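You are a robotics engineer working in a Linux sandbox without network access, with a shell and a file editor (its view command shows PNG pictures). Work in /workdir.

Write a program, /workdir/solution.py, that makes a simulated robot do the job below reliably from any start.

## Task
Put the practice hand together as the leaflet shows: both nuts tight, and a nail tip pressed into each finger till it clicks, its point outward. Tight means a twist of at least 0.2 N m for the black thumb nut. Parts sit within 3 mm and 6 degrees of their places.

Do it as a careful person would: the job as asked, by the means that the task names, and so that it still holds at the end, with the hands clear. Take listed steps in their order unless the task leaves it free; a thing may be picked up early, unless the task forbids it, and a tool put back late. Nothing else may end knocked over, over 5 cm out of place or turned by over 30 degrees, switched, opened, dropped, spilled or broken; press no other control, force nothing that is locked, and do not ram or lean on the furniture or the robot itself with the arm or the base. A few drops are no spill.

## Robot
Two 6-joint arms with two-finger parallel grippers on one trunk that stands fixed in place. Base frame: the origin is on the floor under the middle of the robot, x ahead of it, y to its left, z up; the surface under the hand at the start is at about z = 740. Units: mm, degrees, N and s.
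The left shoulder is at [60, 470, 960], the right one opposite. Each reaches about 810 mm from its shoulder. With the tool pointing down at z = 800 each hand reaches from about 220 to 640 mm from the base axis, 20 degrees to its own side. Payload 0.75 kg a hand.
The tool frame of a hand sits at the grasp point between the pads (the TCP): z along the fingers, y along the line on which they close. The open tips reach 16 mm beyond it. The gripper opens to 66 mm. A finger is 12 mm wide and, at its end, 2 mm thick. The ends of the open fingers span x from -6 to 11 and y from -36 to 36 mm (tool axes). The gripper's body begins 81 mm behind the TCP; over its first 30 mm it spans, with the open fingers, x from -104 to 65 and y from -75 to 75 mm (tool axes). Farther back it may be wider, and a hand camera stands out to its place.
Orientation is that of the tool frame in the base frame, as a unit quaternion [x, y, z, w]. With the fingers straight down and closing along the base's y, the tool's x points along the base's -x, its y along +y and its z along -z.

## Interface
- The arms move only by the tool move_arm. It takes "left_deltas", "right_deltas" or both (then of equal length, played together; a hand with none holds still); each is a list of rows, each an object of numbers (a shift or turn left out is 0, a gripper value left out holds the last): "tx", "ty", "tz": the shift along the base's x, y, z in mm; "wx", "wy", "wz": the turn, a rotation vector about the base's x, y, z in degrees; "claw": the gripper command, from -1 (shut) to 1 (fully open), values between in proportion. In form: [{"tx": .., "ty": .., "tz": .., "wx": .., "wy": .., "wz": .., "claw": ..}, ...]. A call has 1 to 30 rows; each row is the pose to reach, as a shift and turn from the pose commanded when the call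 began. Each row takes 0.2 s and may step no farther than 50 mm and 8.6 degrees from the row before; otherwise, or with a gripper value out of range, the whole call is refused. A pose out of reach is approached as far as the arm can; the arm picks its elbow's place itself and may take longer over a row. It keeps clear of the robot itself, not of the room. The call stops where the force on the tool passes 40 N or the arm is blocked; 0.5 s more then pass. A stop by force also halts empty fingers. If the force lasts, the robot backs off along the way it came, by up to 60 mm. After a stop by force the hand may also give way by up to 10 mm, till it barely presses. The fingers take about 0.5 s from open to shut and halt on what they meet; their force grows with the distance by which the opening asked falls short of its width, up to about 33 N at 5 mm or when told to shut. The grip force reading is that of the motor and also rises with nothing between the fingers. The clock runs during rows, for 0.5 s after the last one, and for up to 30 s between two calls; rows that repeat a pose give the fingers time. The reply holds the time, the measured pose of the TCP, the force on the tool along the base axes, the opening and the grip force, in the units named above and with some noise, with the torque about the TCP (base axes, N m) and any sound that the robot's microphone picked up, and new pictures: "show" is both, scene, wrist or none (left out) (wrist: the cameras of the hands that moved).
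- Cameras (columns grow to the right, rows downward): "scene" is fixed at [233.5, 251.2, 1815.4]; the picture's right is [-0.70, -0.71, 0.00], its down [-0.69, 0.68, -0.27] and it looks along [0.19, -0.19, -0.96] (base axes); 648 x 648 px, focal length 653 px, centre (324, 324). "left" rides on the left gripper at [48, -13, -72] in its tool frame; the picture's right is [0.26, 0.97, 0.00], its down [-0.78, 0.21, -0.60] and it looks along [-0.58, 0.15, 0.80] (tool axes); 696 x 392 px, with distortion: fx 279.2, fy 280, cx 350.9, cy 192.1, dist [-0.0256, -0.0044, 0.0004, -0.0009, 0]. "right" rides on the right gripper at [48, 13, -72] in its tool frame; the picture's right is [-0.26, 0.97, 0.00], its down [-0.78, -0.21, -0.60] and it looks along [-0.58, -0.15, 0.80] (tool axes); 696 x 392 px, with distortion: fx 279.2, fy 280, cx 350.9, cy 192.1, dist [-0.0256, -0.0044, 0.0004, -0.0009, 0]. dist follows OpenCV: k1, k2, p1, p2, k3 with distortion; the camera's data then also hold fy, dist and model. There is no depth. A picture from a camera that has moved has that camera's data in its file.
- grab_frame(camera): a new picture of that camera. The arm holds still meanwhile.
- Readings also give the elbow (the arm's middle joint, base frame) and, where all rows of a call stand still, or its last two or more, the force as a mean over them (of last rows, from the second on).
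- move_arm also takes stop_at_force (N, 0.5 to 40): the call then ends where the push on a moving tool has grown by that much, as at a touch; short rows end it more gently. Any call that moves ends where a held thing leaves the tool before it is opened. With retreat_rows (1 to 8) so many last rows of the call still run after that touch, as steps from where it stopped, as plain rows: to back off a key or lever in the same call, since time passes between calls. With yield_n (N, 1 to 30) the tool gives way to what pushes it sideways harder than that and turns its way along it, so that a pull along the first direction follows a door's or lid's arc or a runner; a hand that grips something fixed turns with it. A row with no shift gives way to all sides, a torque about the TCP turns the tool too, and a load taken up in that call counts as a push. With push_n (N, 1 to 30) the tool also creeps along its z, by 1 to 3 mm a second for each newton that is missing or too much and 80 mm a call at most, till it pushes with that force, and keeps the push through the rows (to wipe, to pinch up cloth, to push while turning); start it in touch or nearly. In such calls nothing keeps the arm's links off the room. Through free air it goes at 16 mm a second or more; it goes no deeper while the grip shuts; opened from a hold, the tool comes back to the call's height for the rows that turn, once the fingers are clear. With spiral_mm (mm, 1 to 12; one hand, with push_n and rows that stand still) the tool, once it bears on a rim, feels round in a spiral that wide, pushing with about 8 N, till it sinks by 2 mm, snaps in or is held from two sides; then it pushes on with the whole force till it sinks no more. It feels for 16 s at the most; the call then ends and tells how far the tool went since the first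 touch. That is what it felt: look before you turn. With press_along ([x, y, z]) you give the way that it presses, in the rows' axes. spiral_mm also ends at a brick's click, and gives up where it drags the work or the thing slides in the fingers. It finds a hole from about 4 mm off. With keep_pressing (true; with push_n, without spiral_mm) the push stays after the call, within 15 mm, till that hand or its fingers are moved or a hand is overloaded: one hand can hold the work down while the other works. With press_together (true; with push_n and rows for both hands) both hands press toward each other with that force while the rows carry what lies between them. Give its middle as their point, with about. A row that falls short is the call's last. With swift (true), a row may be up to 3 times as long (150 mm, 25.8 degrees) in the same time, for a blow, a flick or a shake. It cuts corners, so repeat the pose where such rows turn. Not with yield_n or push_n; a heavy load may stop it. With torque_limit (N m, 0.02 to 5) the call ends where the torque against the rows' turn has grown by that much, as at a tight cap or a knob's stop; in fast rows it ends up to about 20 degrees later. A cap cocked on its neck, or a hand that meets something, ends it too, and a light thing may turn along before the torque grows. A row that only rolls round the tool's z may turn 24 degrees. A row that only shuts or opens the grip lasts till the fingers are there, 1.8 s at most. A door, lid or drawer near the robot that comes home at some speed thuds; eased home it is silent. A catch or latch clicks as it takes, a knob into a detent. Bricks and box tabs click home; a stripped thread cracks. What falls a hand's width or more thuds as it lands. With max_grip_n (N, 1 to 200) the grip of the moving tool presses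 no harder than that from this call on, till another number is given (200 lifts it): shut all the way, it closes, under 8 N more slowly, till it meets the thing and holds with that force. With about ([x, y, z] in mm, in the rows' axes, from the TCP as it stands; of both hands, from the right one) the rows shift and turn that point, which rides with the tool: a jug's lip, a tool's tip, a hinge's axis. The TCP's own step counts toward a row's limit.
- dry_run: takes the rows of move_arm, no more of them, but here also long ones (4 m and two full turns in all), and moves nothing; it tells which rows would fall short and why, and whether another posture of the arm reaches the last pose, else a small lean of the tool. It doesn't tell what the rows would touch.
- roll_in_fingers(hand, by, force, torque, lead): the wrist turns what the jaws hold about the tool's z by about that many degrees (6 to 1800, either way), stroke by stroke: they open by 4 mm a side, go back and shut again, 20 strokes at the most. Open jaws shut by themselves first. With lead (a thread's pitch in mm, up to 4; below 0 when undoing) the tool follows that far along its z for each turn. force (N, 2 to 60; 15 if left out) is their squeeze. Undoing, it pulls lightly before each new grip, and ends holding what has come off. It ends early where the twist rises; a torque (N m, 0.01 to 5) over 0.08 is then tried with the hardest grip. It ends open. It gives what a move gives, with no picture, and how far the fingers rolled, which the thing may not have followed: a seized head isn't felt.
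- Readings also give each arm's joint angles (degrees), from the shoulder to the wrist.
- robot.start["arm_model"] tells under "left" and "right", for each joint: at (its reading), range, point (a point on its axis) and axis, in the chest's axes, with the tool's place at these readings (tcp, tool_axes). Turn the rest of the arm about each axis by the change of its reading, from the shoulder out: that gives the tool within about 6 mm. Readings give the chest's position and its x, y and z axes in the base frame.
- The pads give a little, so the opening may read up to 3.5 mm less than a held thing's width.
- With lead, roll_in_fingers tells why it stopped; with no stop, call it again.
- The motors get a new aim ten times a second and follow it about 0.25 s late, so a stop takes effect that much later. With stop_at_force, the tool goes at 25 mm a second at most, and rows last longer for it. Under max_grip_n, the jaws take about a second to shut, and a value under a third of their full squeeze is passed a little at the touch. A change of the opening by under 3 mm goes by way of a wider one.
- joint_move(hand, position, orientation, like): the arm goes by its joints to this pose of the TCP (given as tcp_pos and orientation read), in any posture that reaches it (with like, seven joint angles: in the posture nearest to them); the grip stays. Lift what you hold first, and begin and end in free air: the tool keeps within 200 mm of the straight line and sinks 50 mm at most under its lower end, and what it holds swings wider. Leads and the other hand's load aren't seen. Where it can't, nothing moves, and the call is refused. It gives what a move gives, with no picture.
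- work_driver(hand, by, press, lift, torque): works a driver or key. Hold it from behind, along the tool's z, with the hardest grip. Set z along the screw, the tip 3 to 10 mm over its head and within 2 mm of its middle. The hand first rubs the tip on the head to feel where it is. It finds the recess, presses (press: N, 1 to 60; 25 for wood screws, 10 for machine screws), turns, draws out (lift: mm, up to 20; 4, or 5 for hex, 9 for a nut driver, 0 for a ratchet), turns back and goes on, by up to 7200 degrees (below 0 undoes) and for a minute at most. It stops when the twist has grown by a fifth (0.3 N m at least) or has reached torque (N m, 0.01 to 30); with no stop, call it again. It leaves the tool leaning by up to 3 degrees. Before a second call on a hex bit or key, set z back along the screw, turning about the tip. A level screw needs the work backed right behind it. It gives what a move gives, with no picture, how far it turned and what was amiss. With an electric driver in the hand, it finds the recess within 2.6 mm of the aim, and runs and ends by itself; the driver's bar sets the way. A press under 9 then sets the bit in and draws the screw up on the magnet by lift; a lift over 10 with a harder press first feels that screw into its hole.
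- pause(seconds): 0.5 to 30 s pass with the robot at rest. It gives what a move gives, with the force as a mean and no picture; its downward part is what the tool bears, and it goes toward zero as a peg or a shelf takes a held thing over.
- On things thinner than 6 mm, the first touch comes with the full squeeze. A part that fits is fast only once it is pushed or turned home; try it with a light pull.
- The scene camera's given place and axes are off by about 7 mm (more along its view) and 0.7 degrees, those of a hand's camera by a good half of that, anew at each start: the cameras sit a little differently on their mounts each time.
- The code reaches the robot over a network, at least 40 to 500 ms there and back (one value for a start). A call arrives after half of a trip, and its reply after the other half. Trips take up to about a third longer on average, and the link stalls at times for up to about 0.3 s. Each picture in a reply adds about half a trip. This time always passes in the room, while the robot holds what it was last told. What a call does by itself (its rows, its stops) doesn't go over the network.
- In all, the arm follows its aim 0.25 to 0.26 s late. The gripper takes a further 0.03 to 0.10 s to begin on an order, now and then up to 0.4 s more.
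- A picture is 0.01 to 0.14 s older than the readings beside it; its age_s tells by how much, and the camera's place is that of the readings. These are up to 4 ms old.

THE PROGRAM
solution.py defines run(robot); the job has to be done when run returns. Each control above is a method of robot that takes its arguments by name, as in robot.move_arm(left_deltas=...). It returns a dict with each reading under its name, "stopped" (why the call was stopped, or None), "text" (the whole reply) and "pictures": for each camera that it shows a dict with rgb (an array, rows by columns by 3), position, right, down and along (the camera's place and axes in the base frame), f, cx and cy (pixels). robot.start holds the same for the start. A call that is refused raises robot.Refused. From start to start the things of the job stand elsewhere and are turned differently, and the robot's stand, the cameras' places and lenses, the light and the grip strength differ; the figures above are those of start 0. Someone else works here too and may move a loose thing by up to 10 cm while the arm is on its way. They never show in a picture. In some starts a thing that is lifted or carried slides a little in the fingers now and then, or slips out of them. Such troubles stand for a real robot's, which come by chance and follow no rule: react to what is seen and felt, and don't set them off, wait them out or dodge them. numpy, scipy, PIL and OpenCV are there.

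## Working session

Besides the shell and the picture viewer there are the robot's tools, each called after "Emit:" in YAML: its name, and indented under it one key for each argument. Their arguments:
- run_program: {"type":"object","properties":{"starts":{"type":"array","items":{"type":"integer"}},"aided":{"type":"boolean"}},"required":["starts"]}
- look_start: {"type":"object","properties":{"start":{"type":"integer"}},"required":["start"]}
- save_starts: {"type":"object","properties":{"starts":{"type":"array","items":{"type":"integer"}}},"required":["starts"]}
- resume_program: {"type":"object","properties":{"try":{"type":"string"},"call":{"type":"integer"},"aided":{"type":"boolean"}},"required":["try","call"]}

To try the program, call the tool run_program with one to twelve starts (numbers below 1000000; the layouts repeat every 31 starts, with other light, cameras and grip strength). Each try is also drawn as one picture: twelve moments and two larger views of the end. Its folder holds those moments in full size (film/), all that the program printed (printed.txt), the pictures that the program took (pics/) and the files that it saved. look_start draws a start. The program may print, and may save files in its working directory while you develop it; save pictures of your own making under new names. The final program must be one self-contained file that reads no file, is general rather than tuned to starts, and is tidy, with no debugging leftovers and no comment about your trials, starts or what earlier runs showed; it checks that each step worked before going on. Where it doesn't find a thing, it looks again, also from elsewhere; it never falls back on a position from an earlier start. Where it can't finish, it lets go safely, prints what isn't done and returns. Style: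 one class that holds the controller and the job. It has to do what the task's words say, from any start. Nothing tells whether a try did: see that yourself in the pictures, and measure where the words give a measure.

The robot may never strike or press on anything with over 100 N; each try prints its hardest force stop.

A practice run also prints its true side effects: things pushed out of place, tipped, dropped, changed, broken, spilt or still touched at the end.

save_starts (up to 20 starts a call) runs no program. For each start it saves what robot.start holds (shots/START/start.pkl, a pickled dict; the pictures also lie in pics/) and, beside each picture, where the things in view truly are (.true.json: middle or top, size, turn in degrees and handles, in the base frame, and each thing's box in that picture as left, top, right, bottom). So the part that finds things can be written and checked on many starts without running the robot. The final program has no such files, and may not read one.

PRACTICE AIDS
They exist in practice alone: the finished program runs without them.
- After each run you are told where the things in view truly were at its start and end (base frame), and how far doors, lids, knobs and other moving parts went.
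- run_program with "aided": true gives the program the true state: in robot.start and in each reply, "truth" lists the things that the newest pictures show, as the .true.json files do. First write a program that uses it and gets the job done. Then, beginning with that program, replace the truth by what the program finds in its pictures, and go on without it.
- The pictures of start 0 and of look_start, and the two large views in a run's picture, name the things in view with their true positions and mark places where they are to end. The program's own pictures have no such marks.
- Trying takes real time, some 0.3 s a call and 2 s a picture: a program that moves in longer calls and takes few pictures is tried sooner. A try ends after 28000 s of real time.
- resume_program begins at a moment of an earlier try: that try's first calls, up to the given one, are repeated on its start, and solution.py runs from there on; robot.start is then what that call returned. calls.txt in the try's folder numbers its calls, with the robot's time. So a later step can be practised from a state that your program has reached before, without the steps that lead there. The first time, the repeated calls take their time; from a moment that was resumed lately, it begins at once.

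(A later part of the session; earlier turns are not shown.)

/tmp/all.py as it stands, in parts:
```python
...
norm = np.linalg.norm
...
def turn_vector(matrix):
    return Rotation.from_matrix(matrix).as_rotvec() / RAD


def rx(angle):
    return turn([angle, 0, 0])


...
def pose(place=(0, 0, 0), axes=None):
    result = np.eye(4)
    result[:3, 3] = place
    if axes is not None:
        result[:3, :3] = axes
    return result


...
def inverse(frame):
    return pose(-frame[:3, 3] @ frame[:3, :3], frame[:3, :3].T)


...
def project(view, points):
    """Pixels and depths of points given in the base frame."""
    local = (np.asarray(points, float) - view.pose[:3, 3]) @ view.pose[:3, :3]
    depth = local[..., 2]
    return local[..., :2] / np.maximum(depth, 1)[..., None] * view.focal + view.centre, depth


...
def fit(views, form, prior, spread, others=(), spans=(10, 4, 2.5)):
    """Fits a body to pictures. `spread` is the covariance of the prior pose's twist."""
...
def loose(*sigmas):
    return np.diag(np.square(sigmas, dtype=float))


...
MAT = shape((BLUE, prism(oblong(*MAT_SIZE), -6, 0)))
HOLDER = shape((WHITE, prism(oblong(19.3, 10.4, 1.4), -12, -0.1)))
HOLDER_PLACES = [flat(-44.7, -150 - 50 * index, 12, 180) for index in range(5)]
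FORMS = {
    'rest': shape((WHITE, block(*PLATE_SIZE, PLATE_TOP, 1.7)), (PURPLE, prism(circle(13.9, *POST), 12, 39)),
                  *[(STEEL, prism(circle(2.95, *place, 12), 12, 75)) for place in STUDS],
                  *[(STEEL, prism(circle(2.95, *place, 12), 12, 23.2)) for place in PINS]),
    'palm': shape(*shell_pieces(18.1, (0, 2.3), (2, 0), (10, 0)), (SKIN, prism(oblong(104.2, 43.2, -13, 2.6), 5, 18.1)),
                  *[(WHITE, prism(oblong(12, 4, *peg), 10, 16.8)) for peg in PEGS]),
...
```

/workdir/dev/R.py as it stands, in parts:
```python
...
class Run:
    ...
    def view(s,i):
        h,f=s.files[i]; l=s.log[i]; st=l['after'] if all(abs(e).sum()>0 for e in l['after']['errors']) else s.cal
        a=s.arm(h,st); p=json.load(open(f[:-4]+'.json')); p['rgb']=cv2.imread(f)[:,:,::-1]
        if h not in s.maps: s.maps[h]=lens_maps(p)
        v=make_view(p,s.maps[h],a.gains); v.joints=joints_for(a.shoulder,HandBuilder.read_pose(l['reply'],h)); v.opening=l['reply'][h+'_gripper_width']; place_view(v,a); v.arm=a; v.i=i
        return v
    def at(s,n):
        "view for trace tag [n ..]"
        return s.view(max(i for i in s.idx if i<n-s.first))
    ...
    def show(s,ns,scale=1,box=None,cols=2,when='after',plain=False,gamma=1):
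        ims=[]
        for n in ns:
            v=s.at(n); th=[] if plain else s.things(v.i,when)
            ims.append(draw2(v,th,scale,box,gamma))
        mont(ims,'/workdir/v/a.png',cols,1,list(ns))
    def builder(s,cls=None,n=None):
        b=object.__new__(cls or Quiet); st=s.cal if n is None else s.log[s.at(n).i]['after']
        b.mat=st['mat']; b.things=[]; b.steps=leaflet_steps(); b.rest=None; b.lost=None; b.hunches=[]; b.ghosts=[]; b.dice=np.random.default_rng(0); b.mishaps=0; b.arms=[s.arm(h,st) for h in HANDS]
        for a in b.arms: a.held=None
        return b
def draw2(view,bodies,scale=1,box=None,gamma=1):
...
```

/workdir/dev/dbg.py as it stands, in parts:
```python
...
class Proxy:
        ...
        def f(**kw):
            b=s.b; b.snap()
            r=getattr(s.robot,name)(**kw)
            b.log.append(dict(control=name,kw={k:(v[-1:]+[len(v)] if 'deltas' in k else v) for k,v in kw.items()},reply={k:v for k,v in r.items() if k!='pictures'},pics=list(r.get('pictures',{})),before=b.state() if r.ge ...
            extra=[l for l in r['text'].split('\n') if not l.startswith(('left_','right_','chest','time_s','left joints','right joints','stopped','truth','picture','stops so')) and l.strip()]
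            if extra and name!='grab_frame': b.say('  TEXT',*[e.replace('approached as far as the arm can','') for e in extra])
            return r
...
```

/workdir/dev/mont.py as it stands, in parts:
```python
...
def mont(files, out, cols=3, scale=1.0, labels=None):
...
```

```bash
cd /workdir/dev; cat R.py; cat e15.py | head -60
```

```text
from V import *
import json
class Run:
    def __init__(s,n,st=None):
        s.dir=rundir(n,st); d=pickle.load(open(s.dir+'/log.pkl','rb')); s.log=d['log']; s.start=d['start']; s.first=d.get('first',0)
        s.files={}
        for h in HANDS:
            fs=sorted([f for f in glob.glob(f'{s.dir}/pics/*_{h}.png') if not f.endswith(f'/000_{h}.png')],key=lambda f:int(f.split('/')[-1].split('_')[0]))
            idx=[i for i,l in enumerate(s.log) if h in l['pics']]
            for i,f in zip(idx,fs[len(fs)-len(idx):] if len(fs)>len(idx) else fs): s.files[i]=(h,f)
        s.maps={}
        s.idx=sorted(s.files)
        s.cal=next((l['after'] for l in s.log if l.get('after') and all(abs(e).sum()>0 for e in l['after']['errors'])),None)
    def arm(s,h,st):
        k=HANDS.index(h)
        return Record(name=h,shoulder=np.add(s.start['chest position'],s.start['arm_model'][h]['point'][1]),errors=st['errors'][k].copy(),mount=st['mounts'][k],gains=st['gains'][k])
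    def view(s,i):
        h,f=s.files[i]; l=s.log[i]; st=l['after'] if all(abs(e).sum()>0 for e in l['after']['errors']) else s.cal
        a=s.arm(h,st); p=json.load(open(f[:-4]+'.json')); p['rgb']=cv2.imread(f)[:,:,::-1]
        if h not in s.maps: s.maps[h]=lens_maps(p)
        v=make_view(p,s.maps[h],a.gains); v.joints=joints_for(a.shoulder,HandBuilder.read_pose(l['reply'],h)); v.opening=l['reply'][h+'_gripper_width']; place_view(v,a); v.arm=a; v.i=i
        return v
    def at(s,n):
        "view for trace tag [n ..]"
        return s.view(max(i for i in s.idx if i<n-s.first))
    def things(s,i,when='after'): return [(FORMS[t[0]],t[1]) for t in s.log[i][when]['things']]
    def show(s,ns,scale=1,box=None,cols=2,when='after',plain=False,gamma=1):
        ims=[]
        for n in ns:
            v=s.at(n); th=[] if plain else s.things(v.i,when)
            ims.append(draw2(v,th,scale,box,gamma))
        mont(ims,'/workdir/v/a.png',cols,1,list(ns))
    def builder(s,cls=None,n=None):
        b=object.__new__(cls or Quiet); st=s.cal if n is None else s.log[s.at(n).i]['after']
        b.mat=st['mat']; b.things=[]; b.steps=leaflet_steps(); b.rest=None; b.lost=None; b.hunches=[]; b.ghosts=[]; b.dice=np.random.default_rng(0); b.mishaps=0; b.arms=[s.arm(h,st) for h in HANDS]
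        for a in b.arms: a.held=None
        return b
def draw2(view,bodies,scale=1,box=None,gamma=1):
    im=draw(view,[],scale,box,gamma); o=np.zeros(2) if box is None else np.array(box[:2])
    for k,b in enumerate(bodies):
        m=outline(view,b[0],b[1],bodies[:k]+bodies[k+1:],400)
        if m is None: continue
        for p in ((m.pixels-o+0.5)*scale-0.5)[::2 if scale<2 else 1]:
            x,y=np.round(p).astype(int)
            if 0<=x<im.shape[1] and 0<=y<im.shape[0]: im[y:y+1+(scale>2),x:x+1+(scale>2)]=(0,255,0)
    return im
class Quiet(HandBuilder):
    def say(self,*a): print(' '.join(' '.join(str(x).split()) for x in a))
    def where(self,T): return np.r_[T[:3,3],yaw_of(T),tilt_of(T)].round(1)
def run(robot): guarded(robot,lambda b:b.assemble())
```

```bash
cd /workdir/dev; python3 - <<'EOF'
from R import *
r=Run(42,462)
r.show([695,762,765,828,1084,1119],scale=2,box=(200,60,300,220),cols=3,when='before')
EOF
```

```text
(no output)
```

View /workdir/v/a.png

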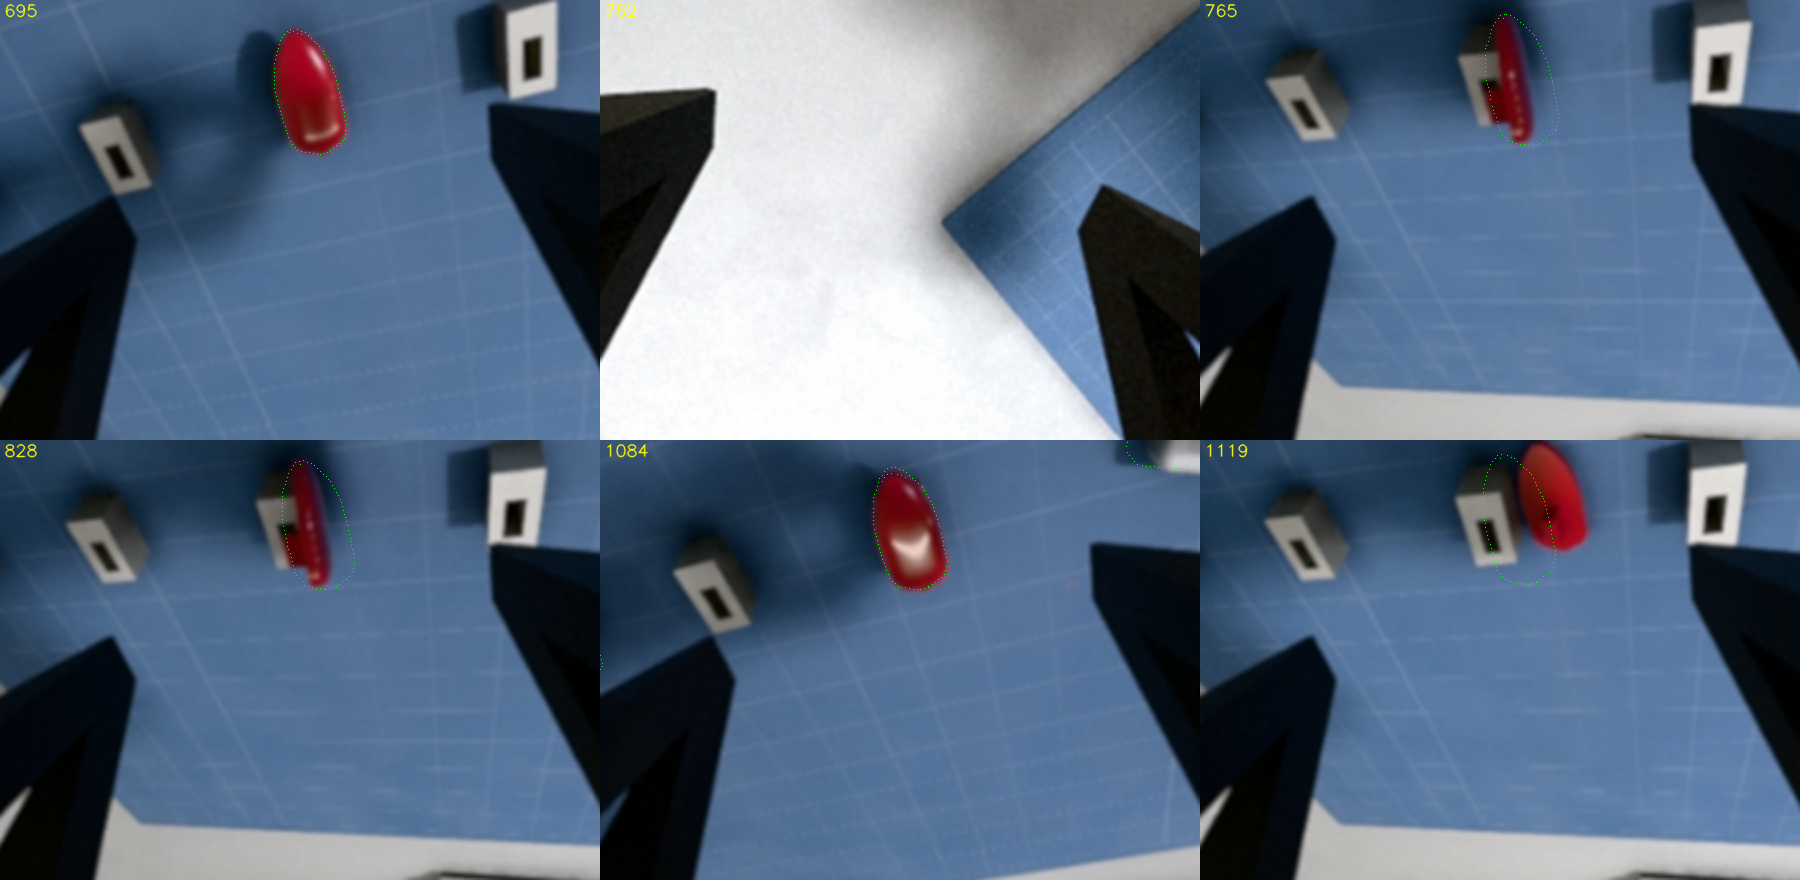

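```bash
cd /workdir/runs; for f in 03[5-9]_start*/trace.txt 04*_start*/trace.txt; do grep -B1 -A1 "nail is not properly" $f | grep -v "^--" | sed -E 's/^\[([0-9]+) [0-9]+\]/\1/' | cut -c1-75 | paste - - - | awk -v f=${f%%/*} -F'\t' '{print f, $1, "|", $3}'; done; grep -c "MOVE nail" 04[12]_start*/trace.txt | awk -F: '{s+=$2} END{print s}'; grep -n "HOLDER" /workdir/dev/p*.py | cut -c1-170
```

```text
036_start224 392 closed 7.7 10.2 [-1.2 -0.34 0.1 -0.09 0.01 -0.22] | 400 found nail 0.95 [483.2 -239.4 751.4 -31.4 44.4] 0.99
038_start332 761 closed 3.8 25.2 [0.22 0.55 -1.02 0.02 0.09 -0.12] | 769 found nail 0.96 [400.8 -30.7 792.5 -123.5 44.4] 0.96
041_start416 646 closed 12.3 33.0 [-0.5 -1.32 1.69 0.19 0.12 -0.27] | 654 found nail 0.97 [415.4 -322.8 757.9 178.2 1.6] 0.89
042_start453 782 closed 12.2 32.9 [-0.53 -0.92 -0.5 -0.27 0.01 -0.34] | 790 found nail 0.96 [501.9 -232.8 758.4 -179.9 1.9] 0.83
042_start459 722 closed 9.1 26.1 [-1.18 -0.21 -3.22 -0.26 0.04 -0.25] | 730 found nail 0.95 [428.6 -126. 757.9 178.4 2.2] 0.77
042_start462 702 closed 2.9 33.0 [-2.22 -7.05 -2.89 -0.62 0.9 -0.57] | 762 found nail 0.8 [456.1 -273.3 761. -175.5 18.5] 1.0
132
/workdir/dev/p3_models.py:85:HOLDER = shape((WHITE, prism(oblong(19.3, 10.4, 1.4), -12, -0.1)))
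/workdir/dev/p3_models.py:86:HOLDER_PLACES = [flat(-44.7, -150 - 50 * index, 12, 180) for index in range(5)]
/workdir/dev/p6_control.py:228:        return things + [(HOLDER, self.mat @ place) for place in HOLDER_PLACES]
/workdir/dev/p6_control.py:350:        return all(gap((form, frame), (other, place), 0) > (-6.5 if raised or other is HOLDER else -4) and
/workdir/dev/p6_control.py:393:            ways += [(self.mat @ holder, loose(1, 1, 0.5, 0.3, 0.3, 2)) for holder in HOLDER_PLACES
/workdir/dev/p7_choose.py:26:            costs = 3 * costs + norm((spots - self.mat @ HOLDER_PLACES[2])[:, :2, 3], axis=1) / 200
/workdir/dev/p7_choose.py:39:                costs = [strain(arm, seats @ grips.tools) + strain(arm, self.mat @ HOLDER_PLACES[2] @ grips.tools) +
/workdir/dev/p7_choose.py:50:        return np.min([plate_gaps(local, np.array([place[:3, 3] for place in HOLDER_PLACES[:2]])) - 30,
```

```bash
cd /workdir/dev; cat p3_models.py; sed -n 1,200p p5_plan.py
```

```text
# ---------------------------------------------------------------- the things and their places
# A part's own frame has its origin in the middle of its underside and x toward the fingertips.

TABLE_TOP, MAT_TOP = 740.0, 746.0
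MAT_SIZE, GRID_SIZE, GRID_CELLS = np.array([298.0, 778.5]), np.array([277.2, 757.6]), (14, 38)
TABLE_FRONT, TABLE_BACK, TABLE_SIDE = -200, 215, 640
LEAFLET_FOOT = [(x, y, 0) for x in (205, 400) for y in (-300, 365)]
PLATE_SIZE, PLATE_TOP = np.array([241.7, 179.6]), 12
STUDS, PINS, POST = [(-93, 10), (-27, 10)], [(82, -40), (82, 60)], (-2, -70)
PEGS = [(7, -36, -50), (59, -33, -15), (59, -11, -4.5), (59, 11, 5), (59, 33, 16.5)]
# Length, width and length of the white tang.
FINGERS = {'thumb': (82.5, 22, 36), 'long finger': (105.5, 19.2, 24), 'medium finger': (93.5, 18.3, 24),
           'short finger': (80.5, 16.2, 24)}


def circle(radius, x=0.0, y=0.0, sides=24):
    angles = np.arange(sides) * 2 * np.pi / sides
    return np.c_[x + radius * np.cos(angles), y + radius * np.sin(angles)]


def oblong(length, width, x=0.0, y=0.0, yaw=0.0):
    corners = np.array([[1, 1], [-1, 1], [-1, -1], [1, -1]]) * [length / 2, width / 2]
    return corners @ rz(yaw)[:2, :2].T + [x, y]


def prism(plan, *heights):
    return np.vstack([np.c_[plan, np.full(len(plan), z)] for z in heights])


def block(length, width, height, bevel):
    return np.vstack([prism(oblong(length, width), bevel, height - bevel),
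                      prism(oblong(length - 2 * bevel, width - 2 * bevel), 0, height)])


def hole(plan, height):
    return HOLE, np.vstack([prism(plan, height + 0.02), np.r_[plan.mean(axis=0), height - 0.3]])


def section(x, width, low, high):
    """A finger's cross-section: a box with well rounded corners."""
    ring = circle(1, sides=16) @ rz(11.25)[:2, :2]
    ring = np.sign(ring) * (abs(ring) / ring.max()) ** 0.62
    return np.c_[np.full(16, x), ring * [width / 2, (high - low) / 2] + [0, (high + low) / 2]]


def finger_shape(length, width, tang):
    root, tip, bed = -length / 2, length / 2, 0.93 * width
    return shape((SKIN, np.vstack([section(root + tang, width, 0, 17.8), section(tip - 25, bed, 0, 14),
                                   section(tip - 22.5, bed, 0, 11.2)])),
                 (SKIN, np.vstack([section(tip - 24, bed, 0, 11.2), section(tip - 9, 0.98 * bed, 0, 11.2),
                                   section(tip - 3, 0.78 * bed, 0.4, 11.1), section(tip, 0.38 * bed, 0.8, 11.1)])),
                 (WHITE, prism(oblong(tang + 1, 13.2, root + (tang + 1) / 2), 0, 8.1)),
                 hole(oblong(12.4, 4.3, root + 10), 8.1), hole(oblong(8.2, 3.0, tip - 12.5), 11.2))


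def shell_pieces(top, *levels):
    """The outline and holes that both shells share, from (height, inset) levels."""
    wrist, hand = [], []
    for z, inset in levels:
        wrist += [prism(circle(10 - inset, x, y, 12), z) for x in (-59.1, -25) for y in (-18.3, 18.3)]
        hand += [prism(circle(10 - inset, 58.8, y, 12), z) for y in (-36.3, 36.3)]
        hand += [[(x, y - inset * np.sign(y), z) for x, y in
                  ((-31.4, 28.3), (5, 43.7), (17, 46.3), (-30.7, -28.3), (-4.6, -43.3), (5.4, -46.3))]]
    return [(SKIN, np.vstack(wrist)), (SKIN, np.vstack(hand))] + [hole(circle(3.35, x, 0, 12), top) for x in (-47, 19)]


def nail_shape():
    """The origin is where the peg leaves the shell."""
    half = np.array([[-9.2, 1.2], [-7, 5.6], [-4, 6.9], [3, 7], [9, 6.7], [14, 5.3], [18, 2.7], [19.5, 0.7]])
    plan = np.vstack([half, half * [1, -1]])
    return shape((RED, np.vstack([prism(plan, 0, 2.7), prism(plan * [0.7, 0.3] + [1, 0], 4)])),
                 (RED, prism(oblong(8, 3), -6, 0.5)))


def disc_shape(tint, *tiers):
    """A bored stack of discs, each given as radius, bottom and top."""
    bore = circle(3.3, sides=12)
    return shape(*[(tint, prism(circle(radius), *heights)) for radius, *heights in tiers],
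                 hole(bore, tiers[0][2]), (HOLE, -hole(bore, 0)[1]))


MAT = shape((BLUE, prism(oblong(*MAT_SIZE), -6, 0)))
HOLDER = shape((WHITE, prism(oblong(19.3, 10.4, 1.4), -12, -0.1)))
HOLDER_PLACES = [flat(-44.7, -150 - 50 * index, 12, 180) for index in range(5)]
FORMS = {
    'rest': shape((WHITE, block(*PLATE_SIZE, PLATE_TOP, 1.7)), (PURPLE, prism(circle(13.9, *POST), 12, 39)),
                  *[(STEEL, prism(circle(2.95, *place, 12), 12, 75)) for place in STUDS],
                  *[(STEEL, prism(circle(2.95, *place, 12), 12, 23.2)) for place in PINS]),
    'palm': shape(*shell_pieces(18.1, (0, 2.3), (2, 0), (10, 0)), (SKIN, prism(oblong(104.2, 43.2, -13, 2.6), 5, 18.1)),
                  *[(WHITE, prism(oblong(12, 4, *peg), 10, 16.8)) for peg in PEGS]),
    'dome': shape(*shell_pieces(14, (0, 0.2), (7.5, 0.2), (11, 1.7), (14, 6.7))),
    'bolster': shape((PURPLE, block(135.5, 47.9, 16, 1.4) + 12 * UP), (SLATE, block(135.5, 47.9, 14, 1.4)),
                     *[(HOLE, -hole(circle(3.3, x, 0, 12), 0)[1]) for x in (-50, 50)]),
    **{name: finger_shape(*size) for name, size in FINGERS.items()},
    'riser': disc_shape(WHITE, (14.05, 0, 18)),
    'nut': disc_shape(BLACK, (12.75, 4.1, 13), (7.5, 0, 4.5)),
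    'nail': nail_shape(),
}
ROUND = ('riser', 'nut')
NOSE_DOWN = ry(20)
# The sides on which each kind can lie, the right one first.
SIDES = {kind: [rx(0)] for kind in FORMS}
SIDES.update({kind: [rx(0), rx(90), rx(-90), rx(180)] for kind in FINGERS})
SIDES.update({kind: [*map(rx, (0, 35, -35, 65, -65, 180)), ry(28), ry(-28)] for kind in ('palm', 'dome')})
SIDES.update(bolster=[*map(rx, (0, 45, 90, 135, 180)), ry(25), ry(155)], riser=[*map(ry, (0, 90, -90))],
             nut=[*map(ry, (0, 55, 90))], nail=[*map(ry, (0, 90, -90))])
SYMMETRY = {'riser': 15, 'nut': 15, 'bolster': 180}

# The gripper in its tool frame. A jaw's y counts from the inside of its tip.
TIP = np.array([2.8, 0.0, 16.0])
BLADE = np.array([[x, y, 16] for x in (-1.9, 7.6) for y in (0.15, 2.3)] +
                 [[x, y, -38] for x in (-21.1, 19.6) for y in (5.4, 23.5)])
JAW_BASE = np.vstack([BLADE[4:], [[x, y, z] for x, z in ((25.7, -44.4), (29, -49), (29.4, -55), (23, -70), (-36, -80))
                                  for y in (7.5, 25)]])
JAWS = [(shape((JAW, BLADE * [1, side, 1])), side) for side in (1, -1)]
JAW_BASES = [(shape((JAW, JAW_BASE * [1, side, 1])), side) for side in (1, -1)]
GRIPPER = shape((JAW, prism(oblong(169, 150, -19.5), -125, -81)), (JAW, prism(oblong(52, 72, 57), -105, -60)))
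GRIPPER_HULL = np.vstack([GRIPPER.points, prism(oblong(40, 80), 20)])


def jaw_bodies(tool, opening, pieces):
    return [(form, tool @ pose([0, side * opening / 2, 0])) for form, side in pieces]


def gripper_bodies(tool, opening):
    return jaw_bodies(tool, opening, JAWS + JAW_BASES) + [(GRIPPER, tool)]


# ---------------------------------------------------------------- the leaflet's steps and the grips

def leaflet_steps():
    """Each step seats a part on the rest or on an earlier step's part, from `entry` mm above its seat.

    `mouth` is the point of the part that has to meet its mate. It slides on till it is `stop` mm above its seat.
    """
    def step(name, kind, seat, entry, base=None, mouth=0.0, stop=0.0):
        return Record(name=name, kind=kind, seat=seat, entry=entry, base=base, mouth=np.array([mouth, 0, 0]),
                      stop=stop, part=None)

    risers = [step(f'{name} riser', 'riser', flat(*stud, 12), 63.5) for name, stud in zip(('rear', 'front'), STUDS)]
    bolster = step('bolster', 'bolster', flat(82, 10, 12, 90), 11.5)
    palm = step('palm shell', 'palm', flat(-46, 10, 30), 45.5, mouth=-14)
    dome = step('domed shell', 'dome', flat(-46, 10, 48), 27.5, mouth=-14)
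    nuts = [step(f'{name} nut', 'nut', flat(*stud, 62), 13.5, stop=6.5) for name, stud in zip(('rear', 'front'), STUDS)]
    fingers, nails = [], []
    for (x, y, yaw), name, kind in zip(
            PEGS, ('thumb', 'index finger', 'middle finger', 'ring finger', 'little finger'),
            ('thumb', 'medium finger', 'long finger', 'medium finger', 'short finger')):
        half = FINGERS[kind][0] / 2
        fingers.append(step(name, kind, flat(x, y, 10, yaw) @ flat(half - 10, 0, 0), 7.5, palm, mouth=10 - half))
        nails.append(step(f'nail of the {name}', 'nail', flat(half - 12.5, 0, 11.2), 6, fingers[-1]))
    return risers + [bolster, palm] + fingers + [dome] + nuts + nails


# Place and width of what the rest can be pulled by.
HANDLES = [((*POST, 24), 27.8), ((*STUDS[0], 24), 5.9)] + [((*pin, 16), 5.9) for pin in PINS]
# Where the jaws' tips may pinch a part: point, direction along the jaws, width, and cost.
PINCHES = {
    'riser': [((0, 0, z), yaw, 28, cost) for yaw in range(0, 180, 15) for z, cost in ((8, 0), (13, 0.8))],
    'nut': [((0, 0, z), yaw, 25.5, cost) for yaw in range(0, 180, 15) for z, cost in ((6, 0), (10, 1))],
    'bolster': [((x, 0, 14), 0, 48, abs(x) / 40) for x in (0, -22, 22, -45, 45)],
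    'palm': [((x, 2.6, z), 0, 43.2, abs(x) / 40 + cost) for x in (0, -20, 22, -40) for z, cost in ((12.5, 0), (14, 1))],
    'dome': [((x, 0, z), 0, 58, z - 1.5 + cost) for x, cost in ((-40, 0), (-48, 0.6)) for z in (1.5, 2.5, 3.5)],
    **{kind: [((10 - length / 2, 0, 3.5), 0, 13.2, 0), ((6 - length / 2, 0, 3.5), 0, 13.2, 0.4),
              ((tang + 10 - length / 2, 0, 7.5), 0, width, 0.3), ((length / 2 - 32, 0, 7), 0, width, 0.4),
              ((tang + 10 - length / 2, 0, 9.5), 0, width, 1.5)]
       for kind, (length, width, tang) in FINGERS.items()},
    'nail': [((0.8, 0, 0.25), 0, 14, 0)],
    'rest': [(place, yaw, width, 0) for place, width in HANDLES for yaw in range(0, 180, 30)],
}
# Where they pinch the rim of a part that stands on edge: places along it, place across it, and its thickness.
RIMS = {'palm': ((24, 38), 31, 10), 'dome': ((5, 25), 30, 14), 'bolster': ((0, -20, 20), 8, 28)}
# Where they pinch a part that lies on its back, and its width there.
HEELS = {'palm': ((-50, 0, 5), 57), 'dome': ((-48, 0, 5), 58), 'bolster': ((-52, 0, 11), 48),
         'nail': ((0.8, 0, 2.7), 14)}
# From where its heel comes as it is vaulted over, in halves of its length.
VAULT = np.array([2.3, 0, 1.8])


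def tabled(rows):
    """Grips: the tool in the part's frame as it picks it up and puts it down, width, cost, further cost at a seat."""
    return Record(**dict(zip(('tools', 'landings', 'widths', 'costs', 'seating'), map(np.array, zip(*rows)))))


@lru_cache(None)
def grips_for(kind):
    """All grips on an upright part."""
    leans = (0, -10, 10, -18, 18, -25, 25, -31, 31, -37, 37, 43)
    cants = (0, -9, 9, -18, 18, -27, 27) if kind in FINGERS else (0, -9, 9, -16, 16) if kind == 'bolster' else (0,)
    rows, nail = [], kind == 'nail'
    easy_leans = (15, 15) if nail else (28, 23)
    for point, yaw, width, cost in PINCHES[kind]:
        overhang = abs(point[0] + FINGERS[kind][0] / 2 - 10) / 12 if kind in FINGERS else 0
        rows += [(pose(point, tool_axes(yaw + flip, lean, cant)) @ pose(-TIP), width,
                  cost + (lean / easy_leans[lean > 0]) ** 2 + abs(cant) / 6 + 2 * (nail and not flip),
                  OUT_OF_REACH if cant or kind == 'dome' and abs(lean) > 20 else overhang)
                 for flip in (0, 180) for lean in leans for cant in cants if width > 14 or not cant]
    floor = PLATE_TOP + 1 if kind == 'rest' else FORMS[kind].points[:, 2].min()
    return tabled([(row[0], *row) for row in rows if all(
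        carry(frame, form.points)[:, 2].min() > floor and
        (kind == 'rest' or gap((form, frame), (FORMS[kind], pose()), 0) > -0.3)
        for form, frame in gripper_bodies(row[0], row[1] + 1))])


def righting(kind, frame, cant):
    """Grips on a toppled part that are canted so much, and the attitude that the opposite cant gives it."""
    if kind in HEELS:
        return turning_over(kind, rz(-yaw_of(frame)) @ frame[:3, :3], cant > 0)
    form, grips, slope = FORMS[kind], grips_for(kind), frame[2, :3]
    if kind == 'nut' and tilt_of(frame) > 160:
        cant, slope = 1.3 * cant, frame[1, :3]
    axis = unit(np.cross(UP, slope) * [1, kind in ROUND, 0])
    closing = grips.tools[:, :3, 1]
    usable = (abs(closing[:, 2]) * cant < 0.1) & (grips.widths > 14)
    if kind in ROUND:
        usable = abs(closing @ axis) > 0.99
    tools = pose(form.middle, turn(axis * (tilt_of(frame) - cant))) @ pose(-form.middle) @ grips.tools[usable]
    return (tabled(zip(tools, tools, grips.widths[usable], grips.costs[usable], grips.seating[usable])),
            grounded(form, turn(axis * (2 * cant - tilt_of(frame)))))


def turning_over(kind, lying, upright):
    """Grips on a toppled nail or flat part, and the attitude in which it is put down: righted, or else as it lies.

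    On its back it is gripped at its heel and vaulted over its far end, so that it lands in another grip. A nail on its
    side is gripped end to end and rolled over. A flat part on edge is taken by its rim and leant till it falls flat.
    """
    on_back, across = is_on_back(lying), (HEELS[kind][0], 0, HEELS[kind][1], TIP)
    along = ((0, 0, -0.5), 90, 8, TIP) if on_back else ((5, 0, 1.3), 90, 28.5, TIP - 2 * UP)
    if not upright:
        attitude, ways = lying, [(across, ry(lean), ry(lean)) for lean in (-22, 22)]
        if kind == 'nail':
            ways += [(along, rx(lean), rx(lean)) for lean in (0, -15, 15, -28, 28)]
            ways += [(((x, 0, 2), 0, 3, TIP + rise * UP), ry(lean), ry(lean)) for lean in (-25, 25)
                     for x, rise in ((14, -1), (5, 3.5)) if abs(lying[2, 1]) > 0.8]
            if abs(lying[2, 2]) < 0.6:
                nudge = turn(30 * unit(np.cross(lying[:, 2], UP)))
                attitude, ways = nudge @ lying, [(way, first, nudge @ last) for way, first, last in ways]
        elif not on_back:
            return grips_for(kind), resting(kind)
    elif on_back:
        attitude, swing = (rz(180) @ ry(50), 86) if kind == 'nail' else (rz(180), 80)
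        ways = [(across, ry(-lean), ry(swing - lean)) for lean in (35, 39)]
    elif kind == 'nail':
        attitude, ways = rx(0), [(along, lying @ rx(lean), rx(lean)) for lean in range(-42, 43, 7)]
    else:
        (places, rim, thickness), side = RIMS[kind], np.sign(lying[2, 1])
        attitude, leans = rx(42 * side), [rx(-90 * side) @ ry(lean) for lean in range(-45, 46, 15)]
        ways = [(((x, side * rim, thickness / 2), 0, thickness, TIP), lying @ lean, attitude @ lean)
                for x in places for lean in leans]
    rows = [(pose(point, lying.T @ first @ tool_axes(yaw + flip)) @ pose(-pad),
             pose(point, attitude.T @ last @ tool_axes(yaw + flip)) @ pose(-pad), width,
             4 * (2 - first[2, 2] - last[2, 2]), 0)
            for (point, yaw, width, pad), first, last in ways for flip in (0, 180)]
    return tabled(rows), grounded(FORMS[kind], attitude)


def is_on_back(frame):
    return frame[2, 2] < -0.6


def is_toppled(thing):
    """Whether a part has to be put down the right way up before it can be fitted."""
    if thing.kind == 'nail':
        tilt, height = tilt_of(thing.pose), thing.pose[2, 3] - MAT_TOP
        nose_down, on_holder = abs(tilt - 20.5) < 5, tilt < 15 and abs(height - 12) < 2
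        return abs(thing.pose[2, 1]) > 0.26 or height > 30 or not (nose_down or on_holder)
    return abs(thing.pose[2, 1]) > 0.7 or thing.pose[2, 2] < 0 if thing.kind in RIMS else tilt_of(thing.pose) > 55


def resting(kind):
    """The pose in which a part lies on level ground, the right way up."""
    return grounded(FORMS[kind], NOSE_DOWN if kind == 'nail' else rx(0))


def grounded(form, attitude):
    return pose(-UP * (form.points @ attitude[2]).min(), attitude)


def turns_of(kind):
    """The turns that leave a part looking the same."""
    return np.array([flat(0, 0, 0, yaw) for yaw in range(0, 360, SYMMETRY.get(kind, 360))])


def pull_arc(handle, heading):
    """The poses that the rest takes, in its own frame, as a handle is pulled along a heading that turns with it."""
    offset, pull = np.multiply(handle, [1, 1, 0]), rz(heading)[:, 0] * PULL_STRIDE
    spin = np.cross(offset, pull)[2] / (FRICTION_RADIUS ** 2 + offset @ offset) / RAD
    stride = pose(offset + pull, rz(spin)) @ pose(-offset)
    return [np.linalg.matrix_power(stride, count) for count in range(11)]


def pull_effort(starts, ends):
    """About how many pulls it takes to get the rest from some poses to others."""
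    cosine = np.clip((starts[..., :2, 0] * ends[..., :2, 0]).sum(axis=-1), -1, 1)
    return np.hypot(norm((starts - ends)[..., :2, 3], axis=-1), 200 * np.arccos(cosine)) / 100


def plate_gaps(rests, points):
    """How near the plate comes to a set of points, for each of many poses of the rest."""
    local = (points[:, :2] - rests[..., None, :2, 3]) @ rests[..., :2, :2]
    return norm(np.maximum(abs(local) - PLATE_SIZE / 2, 0), axis=-1).min(axis=-1)


def footprint(form):
    """Points spread over a body as seen from above, in its own frame."""
    return form.middle + form.half * [(x, y, 0) for x in np.linspace(-1, 1, 7) for y in (-1, 0, 1)]


FRICTION_RADIUS, PULL_STRIDE = 115, 14
PULLS = np.array([[pull_arc(place, heading) for heading in range(0, 360, 30)] for place, _ in HANDLES])
REST_PLACES = np.array([flat(x, y, 0, yaw) for x in range(-110, 51, 10) for y in range(-40, 91, 10)
                        for yaw in range(0, 360, 10)])
# The tool on a nut's seat while it screws the nut down, and how far it turns either way.
SCREWING, STROKE = pose(UP * 22, DOWN), 150
SPOTS = np.array([flat(x, y, 0, yaw) for x in range(-125, 126, 25) for y in range(-525, 526, 25)
                  for yaw in range(0, 360, 30)])

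# Where a tool goes, in its own axes, to see a seat past the part that it holds.
ASIDES = [pose(shift) for shift in ((-42, 0, 0), (-15, 70, -12), (-15, -70, -12), (-90, 0, -25), (45, 0, -25))]
NAIL_ASIDES = [pose((-26, 0, -height), ry(-pitch)) for height in (20, 30) for pitch in (0, 8, 14)]
# How an arm looks for a thing: distance, heading of the camera, lean of the sight.
CLOSE_UPS = [(240, -80, 16), (240, 0, 0), (240, 80, 16)]
NAIL_CLOSE_UPS = [(210, -60, 30), (220, 0, 0), (210, 60, 30)]
# Where an arm looks first: point on its half of the mat, distance, heading of the camera, opening of the jaws.
SURVEY = [(-120, 440, 300, 0, 66), (-150, 340, 280, -20, 20), (-70, 200, 290, -40, 66), (-70, 90, 280, -130, 20),
```

```bash
cd /workdir/dev; cat mk.sh; ls; cat dbg*.py 2>/dev/null | head -120
```

```text
#!/bin/bash
cd /workdir; cat dev/p[0-9]*.py dev/dbg.py "$@" > solution.py; python3 -m py_compile solution.py; date
L.py
R.py
V.py
att.py
ba.py
ba8.pkl
base0.py
c1.py
c2.py
c3.py
c4.py
c5.py
c6.py
d1.py
d10.py
d11.py
d2.py
d3.py
d4.py
d5.py
d6.py
d7.py
d8.py
d9.py
dbg.py
e1.py
e10.py
e11.py
e12.py
e13.py
e14.py
e15.py
e16.py
e17.py
e18.py
e19.py
e2.py
e20.py
e21.py
e22.py
e23.py
e24.py
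e3.py
e4.py
e5.py
e6.py
e7.py
e8.py
e9.py
ed.py
final.sh
jt.py
last.py
lint.py
mk.sh
mont.py
nt.sh
p0_geom.py
p1_arm.py
p2_vision.py
p3_models.py
p4_find.py
p5_plan.py
p6_control.py
p7_choose.py
p8_skills.py
ps.py
res.py
sh.py
sl.py
sm.py
st.py
t1.py
t10.py
t11.py
t12.py
t13.py
t14.py
t15.py
t16.py
t17.py
t18.py
t19.py
t2.py
t20.py
t21.py
t22.py
t23.py
t24.py
t25.py
t26.py
t27.py
t28.py
t29.py
t3.py
t30.py
t31.py
t32.py
t33.py
t34.py
t35.py
t36.py
t37.py
t38.py
t4.py
t40.py
t41.py
t42.py
t43.py
t44.py
t45.py
t46.py
t47.py
t48.py
t49.py
t5.py
t50.py
t51.py
t52.py
t53.py
t54.py
t55.py
t56.py
t57.py
t58.py
t59.py
t6.py
t60.py
t61.py
t62.py
t7.py
t8.py
t9.py
tb.sh
tr.sh
vs.pkl
vs8.pkl
vs_pose.pkl
zoom.py


import pickle, time, io, zlib, base64
np.set_printoptions(precision=2,suppress=True,linewidth=250)
RESUME=None
class Proxy:
    def __init__(s,robot,b): s.robot=robot; s.b=b; s.start=robot.start; s.Refused=robot.Refused
    def __getattr__(s,name):
        def f(**kw):
            b=s.b; b.snap()
            r=getattr(s.robot,name)(**kw)
            b.log.append(dict(control=name,kw={k:(v[-1:]+[len(v)] if 'deltas' in k else v) for k,v in kw.items()},reply={k:v for k,v in r.items() if k!='pictures'},pics=list(r.get('pictures',{})),before=b.state() if r.get('pictures') else None,aims=[getattr(a,'aim',None) for a in b.arms]))
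            extra=[l for l in r['text'].split('\n') if not l.startswith(('left_','right_','chest','time_s','left joints','right joints','stopped','truth','picture','stops so')) and l.strip()]
            if extra and name!='grab_frame': b.say('  TEXT',*[e.replace('approached as far as the arm can','') for e in extra])
            return r
        return f
class Pk(pickle.Pickler):
    def persistent_id(s,o):
        if isinstance(o,Record):
            for k,v in FORMS.items():
                if o is v: return k
class Upk(pickle.Unpickler):
    def persistent_load(s,k): return FORMS[k]
class Debug(HandBuilder):
    def __init__(self,robot):
        self.log=[]; self.lines=[]; self.t0=time.time(); self.first=0
        if RESUME:
            self.first,self.st,blob,aims=pickle.loads(zlib.decompress(base64.b85decode(RESUME)))
            self.__dict__.update(Upk(io.BytesIO(blob)).load()); self.robot=Proxy(robot,self)
            for a in self.arms:
                p=self.st['pictures'][a.name]; a.maps=lens_maps(dict(p,rgb=np.zeros(p['rgb'],np.uint8)))
            for a,m in zip(self.arms,aims): a.aim=m
            self.note(robot.start)
        else:
            self.st={k:v for k,v in robot.start.items() if k!='pictures'}; self.st['pictures']={h:dict(p,rgb=p['rgb'].shape) for h,p in robot.start['pictures'].items()}
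            super().__init__(Proxy(robot,self))
    def say(self,*a):
        self.lines.append(f"[{self.first+len(self.log)} {self.reply['time_s']:.0f}] "+' '.join(' '.join(str(x).split()).replace('[ ','[').replace(' ]',']') for x in a))
    def where(self,T): return np.r_[T[:3,3],yaw_of(T),tilt_of(T)].round(1)
    def snap(self):
        if not self.log: return
        if self.log[-1]['pics']: self.log[-1]['after']=self.state()
        maps=[a.maps for a in self.arms]
        for a in self.arms: a.maps=None
        f=io.BytesIO(); Pk(f).dump({k:v for k,v in self.__dict__.items() if k not in('robot','log','lines','t0','first','st','reply','views')})
        for a,m in zip(self.arms,maps): a.maps=m
        self.log[-1]['blob']=f.getvalue()
    def state(self):
        return dict(mat=self.mat,errors=[a.errors.copy() for a in self.arms],gains=[a.gains.copy() for a in self.arms],mounts=[a.mount for a in self.arms],
            things=[(t.kind,t.pose.copy(),t.spread.copy(),t.step and t.step.name,[a.name for a in self.arms if a.held is t]) for t in self.things])
    def dump(self):
        self.snap()
        if self.log: self.log[-1]['after']=self.state()
        pickle.dump(dict(start=self.st,log=self.log,first=self.first),open('log.pkl','wb')); open('trace.txt','w').write('\n'.join(self.lines)+'\n')
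        print('wall',round(time.time()-self.t0),'cpu',round(time.process_time()))
def guarded(robot,f):
    b=Debug(robot)
    try: f(b)
    except Exception:
        import traceback; print(traceback.format_exc()[-600:]); b.lines.append(traceback.format_exc())
    b.dump()
```

```bash
cd /workdir/dev; cat res.py; tail -n 30 e2[0-4].py | cut -c1-220 | head -90
```

```text
# usage: res.py RUN START CALL  -> appends the saved state to solution.py
import sys,pickle,zlib,base64
sys.path.insert(0,'/workdir/dev')
from L import rundir
d=pickle.load(open(rundir(sys.argv[1],sys.argv[2])+'/log.pkl','rb')); n=int(sys.argv[3])
blob=d['log'][n-d['first']-1]['blob']
open('/workdir/solution.py','a').write('\nRESUME=%r\n'%base64.b85encode(zlib.compress(pickle.dumps((n,d['start'],blob,d['log'][n-d['first']-1]['aims'])))))
==> e20.py <==
def run(robot):
    b=HandBuilder(robot); b.say=lambda *a:None; b.stand_clear(); rng=np.random.default_rng(1); out=[]
    for arm in b.arms:
        s=SIDE[arm.name]; b.travel(arm,pose([420,120*s,900],DOWN)); n=0
        while n<250:
            T=pose([rng.uniform(240,420),s*rng.uniform(-150,200),rng.uniform(760,930)],tool_axes(rng.uniform(0,360),rng.uniform(-40,43),rng.uniform(-15,15)))
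            if strain(arm,T)>=50: continue
            pl=chain(arm.shoulder,joints_for(arm.shoulder,T))[2]
            if pl[2][0]>175 and trunk_gap(T)>35 or abs(pl[2][1])>300 and trunk_gap(T)>20: continue
            n+=1
            row=dict(zip(('tx','ty','tz','wx','wy','wz'),twist_between(arm.aim,T).round(4).tolist()))
            try: t=robot.dry_run(**{arm.name+'_deltas':[row]})['text']
            except robot.Refused as e: t='REF '+str(e)
            out.append((arm.name,arm.shoulder,T,t))
    pickle.dump(out,open('probe.pkl','wb'))

==> e21.py <==
class Dropper(Debug):
    """practice only: opens the jaws in mid-carry to exercise the recovery"""
    def lift(self,move):
        super().lift(move)
        d=self.__dict__
        if 'rng' not in d: self.rng=np.random.default_rng(int(abs(self.mat[0,3])*1000)); self.dropped=set()
        if self.done not in self.dropped and move.turn is not None:
            self.dropped.add(self.done)
            self.armed=self.rng.random()<{'nail':0.15,'riser':0.4,'nut':0.5,'palm':0.8,'dome':0.8,'bolster':0.8}.get(move.thing.kind,0.35)
    def call(self,control,**kw):
        arm=next((a for a in self.arms if a.held),None); rows=arm and kw.get(arm.name+'_deltas')
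        if rows and getattr(self,'armed',False) and 4<len(rows)<30:
            self.armed=False; k=int(self.rng.integers(int(0.35*len(rows)),len(rows)-1))
            rows[k]['claw']=min((arm.width+9)/33-1,1); kw[arm.name+'_deltas']=rows[:k+3]
            thing,arm.held=arm.held,None
            try: super().call(control,**kw)
            except RuntimeError: pass
            thing.pose=arm.tool@thing.local; self.forget_aims()
            T=[t for t in self.reply.get('truth') or [] if 'rest' not in t['name'] and thing.kind.split()[-1][:4] in t['name'].replace('thumb nut','nut')]
            t=min(T,key=lambda t:norm(t['centre'][:2]-thing.pose[:2,3]),default={})
            self.say('NOTE DROP',thing.kind,(inverse(self.rest.pose)@thing.pose)[:3,3].round(),t.get('centre'),t.get('tilt'))
            self.lose(thing,'dropped')
        super().call(control,**kw)
def run(robot):
    global Debug
    Debug=Dropper
    guarded(robot,lambda b:b.assemble())

==> e22.py <==
        if move.cost>=OUT_OF_REACH: self.say('NOTE unreachable',kind); return
        arm=move.arm
        if dropped:
            self.carry_out(move); thing=note(self,kind,' after'); continue
        self.move=move
        if not self.grasp(move): continue
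        self.lift(move)
        spots,costs=self.free_spots(thing); best=[]
        for j in range(400):
            i=self.dice.integers(len(spots)); a=self.dice.uniform(45,80)*self.dice.choice([-1,1])
            R=rx(a) if kind in RIMS else rz(self.dice.uniform(0,360))@rx(a)
            P=spots[i]@pose(UP*self.dice.uniform(*{'nail':(30,60),'bolster':(20,60),'nut':(3,30),'riser':(2,6)}.get(kind,(5,40))))@grounded(thing.form,R); T=P@move.grip
            best.append((float(costs[i]+strain(arm,T)+abs(P[0,3]-470)/150+abs(abs(P[1,3])-200)/400-abs(a)/40),j,T))
        T=next((T for c,j,T in sorted(best)[:120] if c<8 and self.clearance(T,arm.width+10,None,[thing])>8),None)
        if T is None: self.say('NOTE nodrop',kind); self.set_down(move); return
        self.travel(arm,T)
        arm.held=None; self.hold(arm,opening=66); self.glide(arm,arm.tool@pose([0,0,-45])); self.forget(thing); self.move=None; dropped=True
        thing=note(self,kind,'drop0')
      except RuntimeError as e:
        self.say('NOTE fail',e); self.mishaps+=1
        try: self.recover()
        except RuntimeError as e: self.say('NOTE fail2',e); self.recover()
        thing=note(self,kind,' after')
CAP=900
def go(self):
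    self.persist(self.get_bearings); self.dice=np.random.default_rng(int(abs(self.mat[0,3])*1000))
    while self.reply['time_s']<CAP:
        for kind in ['nail','bolster']+list(self.dice.permutation(['nut','riser','nail','palm','dome','bolster'])):
            if self.reply['time_s']<CAP: one(self,str(kind))
def run(robot): guarded(robot,go)

==> e23.py <==
    self.mishaps,self.ghosts,self.failures=0,[],[]
    mine=[t for t in self.things if t.kind==kind and not is_toppled(t) and not getattr(t,'fake',0)]
    if not mine: return
    thing=min(mine,key=lambda t:self.plan(t).cost+t.pose[2,3]/10); self.others=[t for t in mine if t is not thing]; dropped=False
    if kind in ROUND: thing.pose=thing.pose@flat(0,0,0,90-yaw_of(thing.pose))
    for k in range(10):
      arm=None
      try:
        if thing is None:
            self.things.append(Record(kind=kind,form=FORMS[kind],step=None,pose=pose([0,0,-500*len(self.things)]),spread=loose(1,1,1,1,1,1),fake=1)); return
        if self.reply['time_s']>CAP+120: return
```

```bash
cd /workdir/dev; grep -n "def lookalikes" -A42 p4_find.py p5_plan.py | cut -d- -f3- | cut -c1-130; cat > t63.py <<'EOF'
from R import *
r=Run(42,462); print([i+1 for i in r.idx if 700<i<790])
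b=r.builder(n=765)
vs=[r.view(i) for i in r.idx if 701<i<712][:3]+[r.at(765)]
H=min((b.mat@h for h in HOLDER_PLACES),key=lambda h:norm(h[:2,3]-[456,-273]))
others=[(HOLDER,b.mat@h) for h in HOLDER_PLACES]+[(MAT,b.mat)]
res=[]
for a in (50,65,80,95):
  for s in (1,-1):
    for y in (3,6):
      for z in (0,3):
        P=H@pose([0,s*y,z],rx(-s*a)); f=fit(vs,FORMS['nail'],P,loose(2,2,2,10,10,10),others,(7,3.5,2.5)); res.append((f.score,a,s,y,z,f))
res.sort(key=lambda t:-t[0])
for t in res[:8]: L=inverse(H)@t[5].pose; print(np.round(t[:5],2),L[:3,3].round(1),turn_vector(L[:3,:3]).round())
ims=[]
for v in vs:
    q=project(v,H[None,:3,3])[0][0].astype(int); ims.append(draw2(v,[(FORMS['nail'],res[0][5].pose)]+others,5,(q[0]-45,q[1]-45,90,90)))
mont(ims,'/workdir/v/a.png',4,1,[0,1,2,3])
EOF
bash mk.sh dev/e15.py; python3 t63.py
```

```text
p4_find.py:223:def lookalikes(kind, side):
    """Turns after which a part on this side looks much the same from above, each with how far it then seems raised."""
    upright, middle = side[2, 2] > 0.9, FORMS[kind].middle
    if kind == 'nail' and upright:
        ways = [(axes, 0) for axes in (NOSE_DOWN, *map(rx, (45, -45, 90, -90)))] + [(ry(-4) @ rx(180), 1.6)]
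        return [(end @ pose(axes=axes), rise) for end in (pose(), flat(9, 0, 0, 180)) for axes, rise in ways]
    spins = {'nut': (0, 180), 'nail': range(0, 360, 30), 'riser': (0,) if upright else (0, 45, 90, 135)}
    return [(pose(middle, rx(angle)) @ pose(-middle), 0) for angle in spins.get(kind, (0,))]


def hub_shows(views, frame):
    """Whether a nut that lies flat has its hub up: the hub is then lighter than the disc round it."""
    top = carry(frame, FORMS['nut'].middle) + FORMS['nut'].half * UP
    inner, outer = ([np.median(sample(view.rgb, project(view, top + prism(ring, 0))[0])) + 1 for view in views]
                    for ring in (circle(5.7), circle(9.3)))
    return 2 * sum(np.divide(inner, outer) > 1.1) > len(views)


def settled(form, slabs, frame):
    """The pose near a given one in which a body lies as low as the ground lets it."""
    points = carry(frame, form.samples)
    centre = (points.mean(axis=0) + carry(frame, form.middle)) / 2
    rise, *slope = linprog([1, 0, 0], -np.c_[np.ones(len(points)), (points - centre)[:, :2]],
                           points[:, 2] - ground_under(slabs, points), bounds=[(None, None)] + [(-0.5, 0.5)] * 2).x
    return pose(centre + rise * UP, turn(np.cross([*slope, 0], UP) / RAD)) @ shifted(frame, -centre)


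def lying_poses(form, slabs, frame):
    """The ways in which a body may lie here, flat or tipped over a slab's edge, each with its spread."""
    points = carry(frame, form.points)
    grounds = np.unique(ground_under(slabs, points))
    sway = np.interp(tilt_of(frame), (0, 20, 160, 180), (0.3, 8, 8, 2))
    rocking = (0.15, 3, 3) if form is FORMS['nail'] else (0.5, sway, sway)
    ways = [(shifted(frame, UP * (ground - points[:, 2].min())), loose(6, 6, *rocking, 6))
            for ground in grounds[[0, -1]]]
    if grounds[-1] > MAT_TOP + 2 * PLATE_TOP:
        return [(shifted(frame, UP * (ground - points[:, 2].min() - 2)), loose(6, 6, 4, 10, 10, 6))
                for ground in np.unique(grounds // 4 * 4 + 2)]
    if len(grounds) == 1:
        return ways[:1]
    top, size = next(slab for slab in slabs if slab[0][2, 3] == grounds[-1])
    middle, drop = carry(frame, form.middle), np.ptp(grounds)
    local = carry(inverse(top), middle)[:2]
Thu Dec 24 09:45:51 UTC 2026
[706, 708, 710, 712, 714, 716, 718, 720, 722, 724, 727, 730, 732, 734, 736, 739, 741, 743, 745, 747, 749, 751, 753, 755, 757, 760, 762, 765, 769, 771, 773, 775, 777, 779, 781, 783, 785, 787, 790]
[ 0.82 95.   -1.    6.    3.  ] [-1.5 -5.2  2.7] [95.  7. -7.]
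[ 0.82 95.   -1.    6.    0.  ] [-1.5 -5.2  2.6] [95.  7. -7.]
[ 0.81 95.   -1.    3.    0.  ] [-1.5 -5.2  2.5] [95.  6. -7.]
[ 0.81 80.   -1.    6.    3.  ] [-1.4 -5.3  2.7] [94.  7. -7.]
[ 0.81 95.   -1.    3.    3.  ] [-1.4 -5.2  2.7] [94.  7. -7.]
[ 0.81 80.   -1.    6.    0.  ] [-1.5 -5.2  2.6] [94.  6. -7.]
[ 0.8 65.  -1.   6.   0. ] [-1.4 -5.2  2.7] [94.  6. -7.]
[ 0.79 80.   -1.    3.    0.  ] [-1.3 -5.2  2.9] [92.  7. -7.]
```

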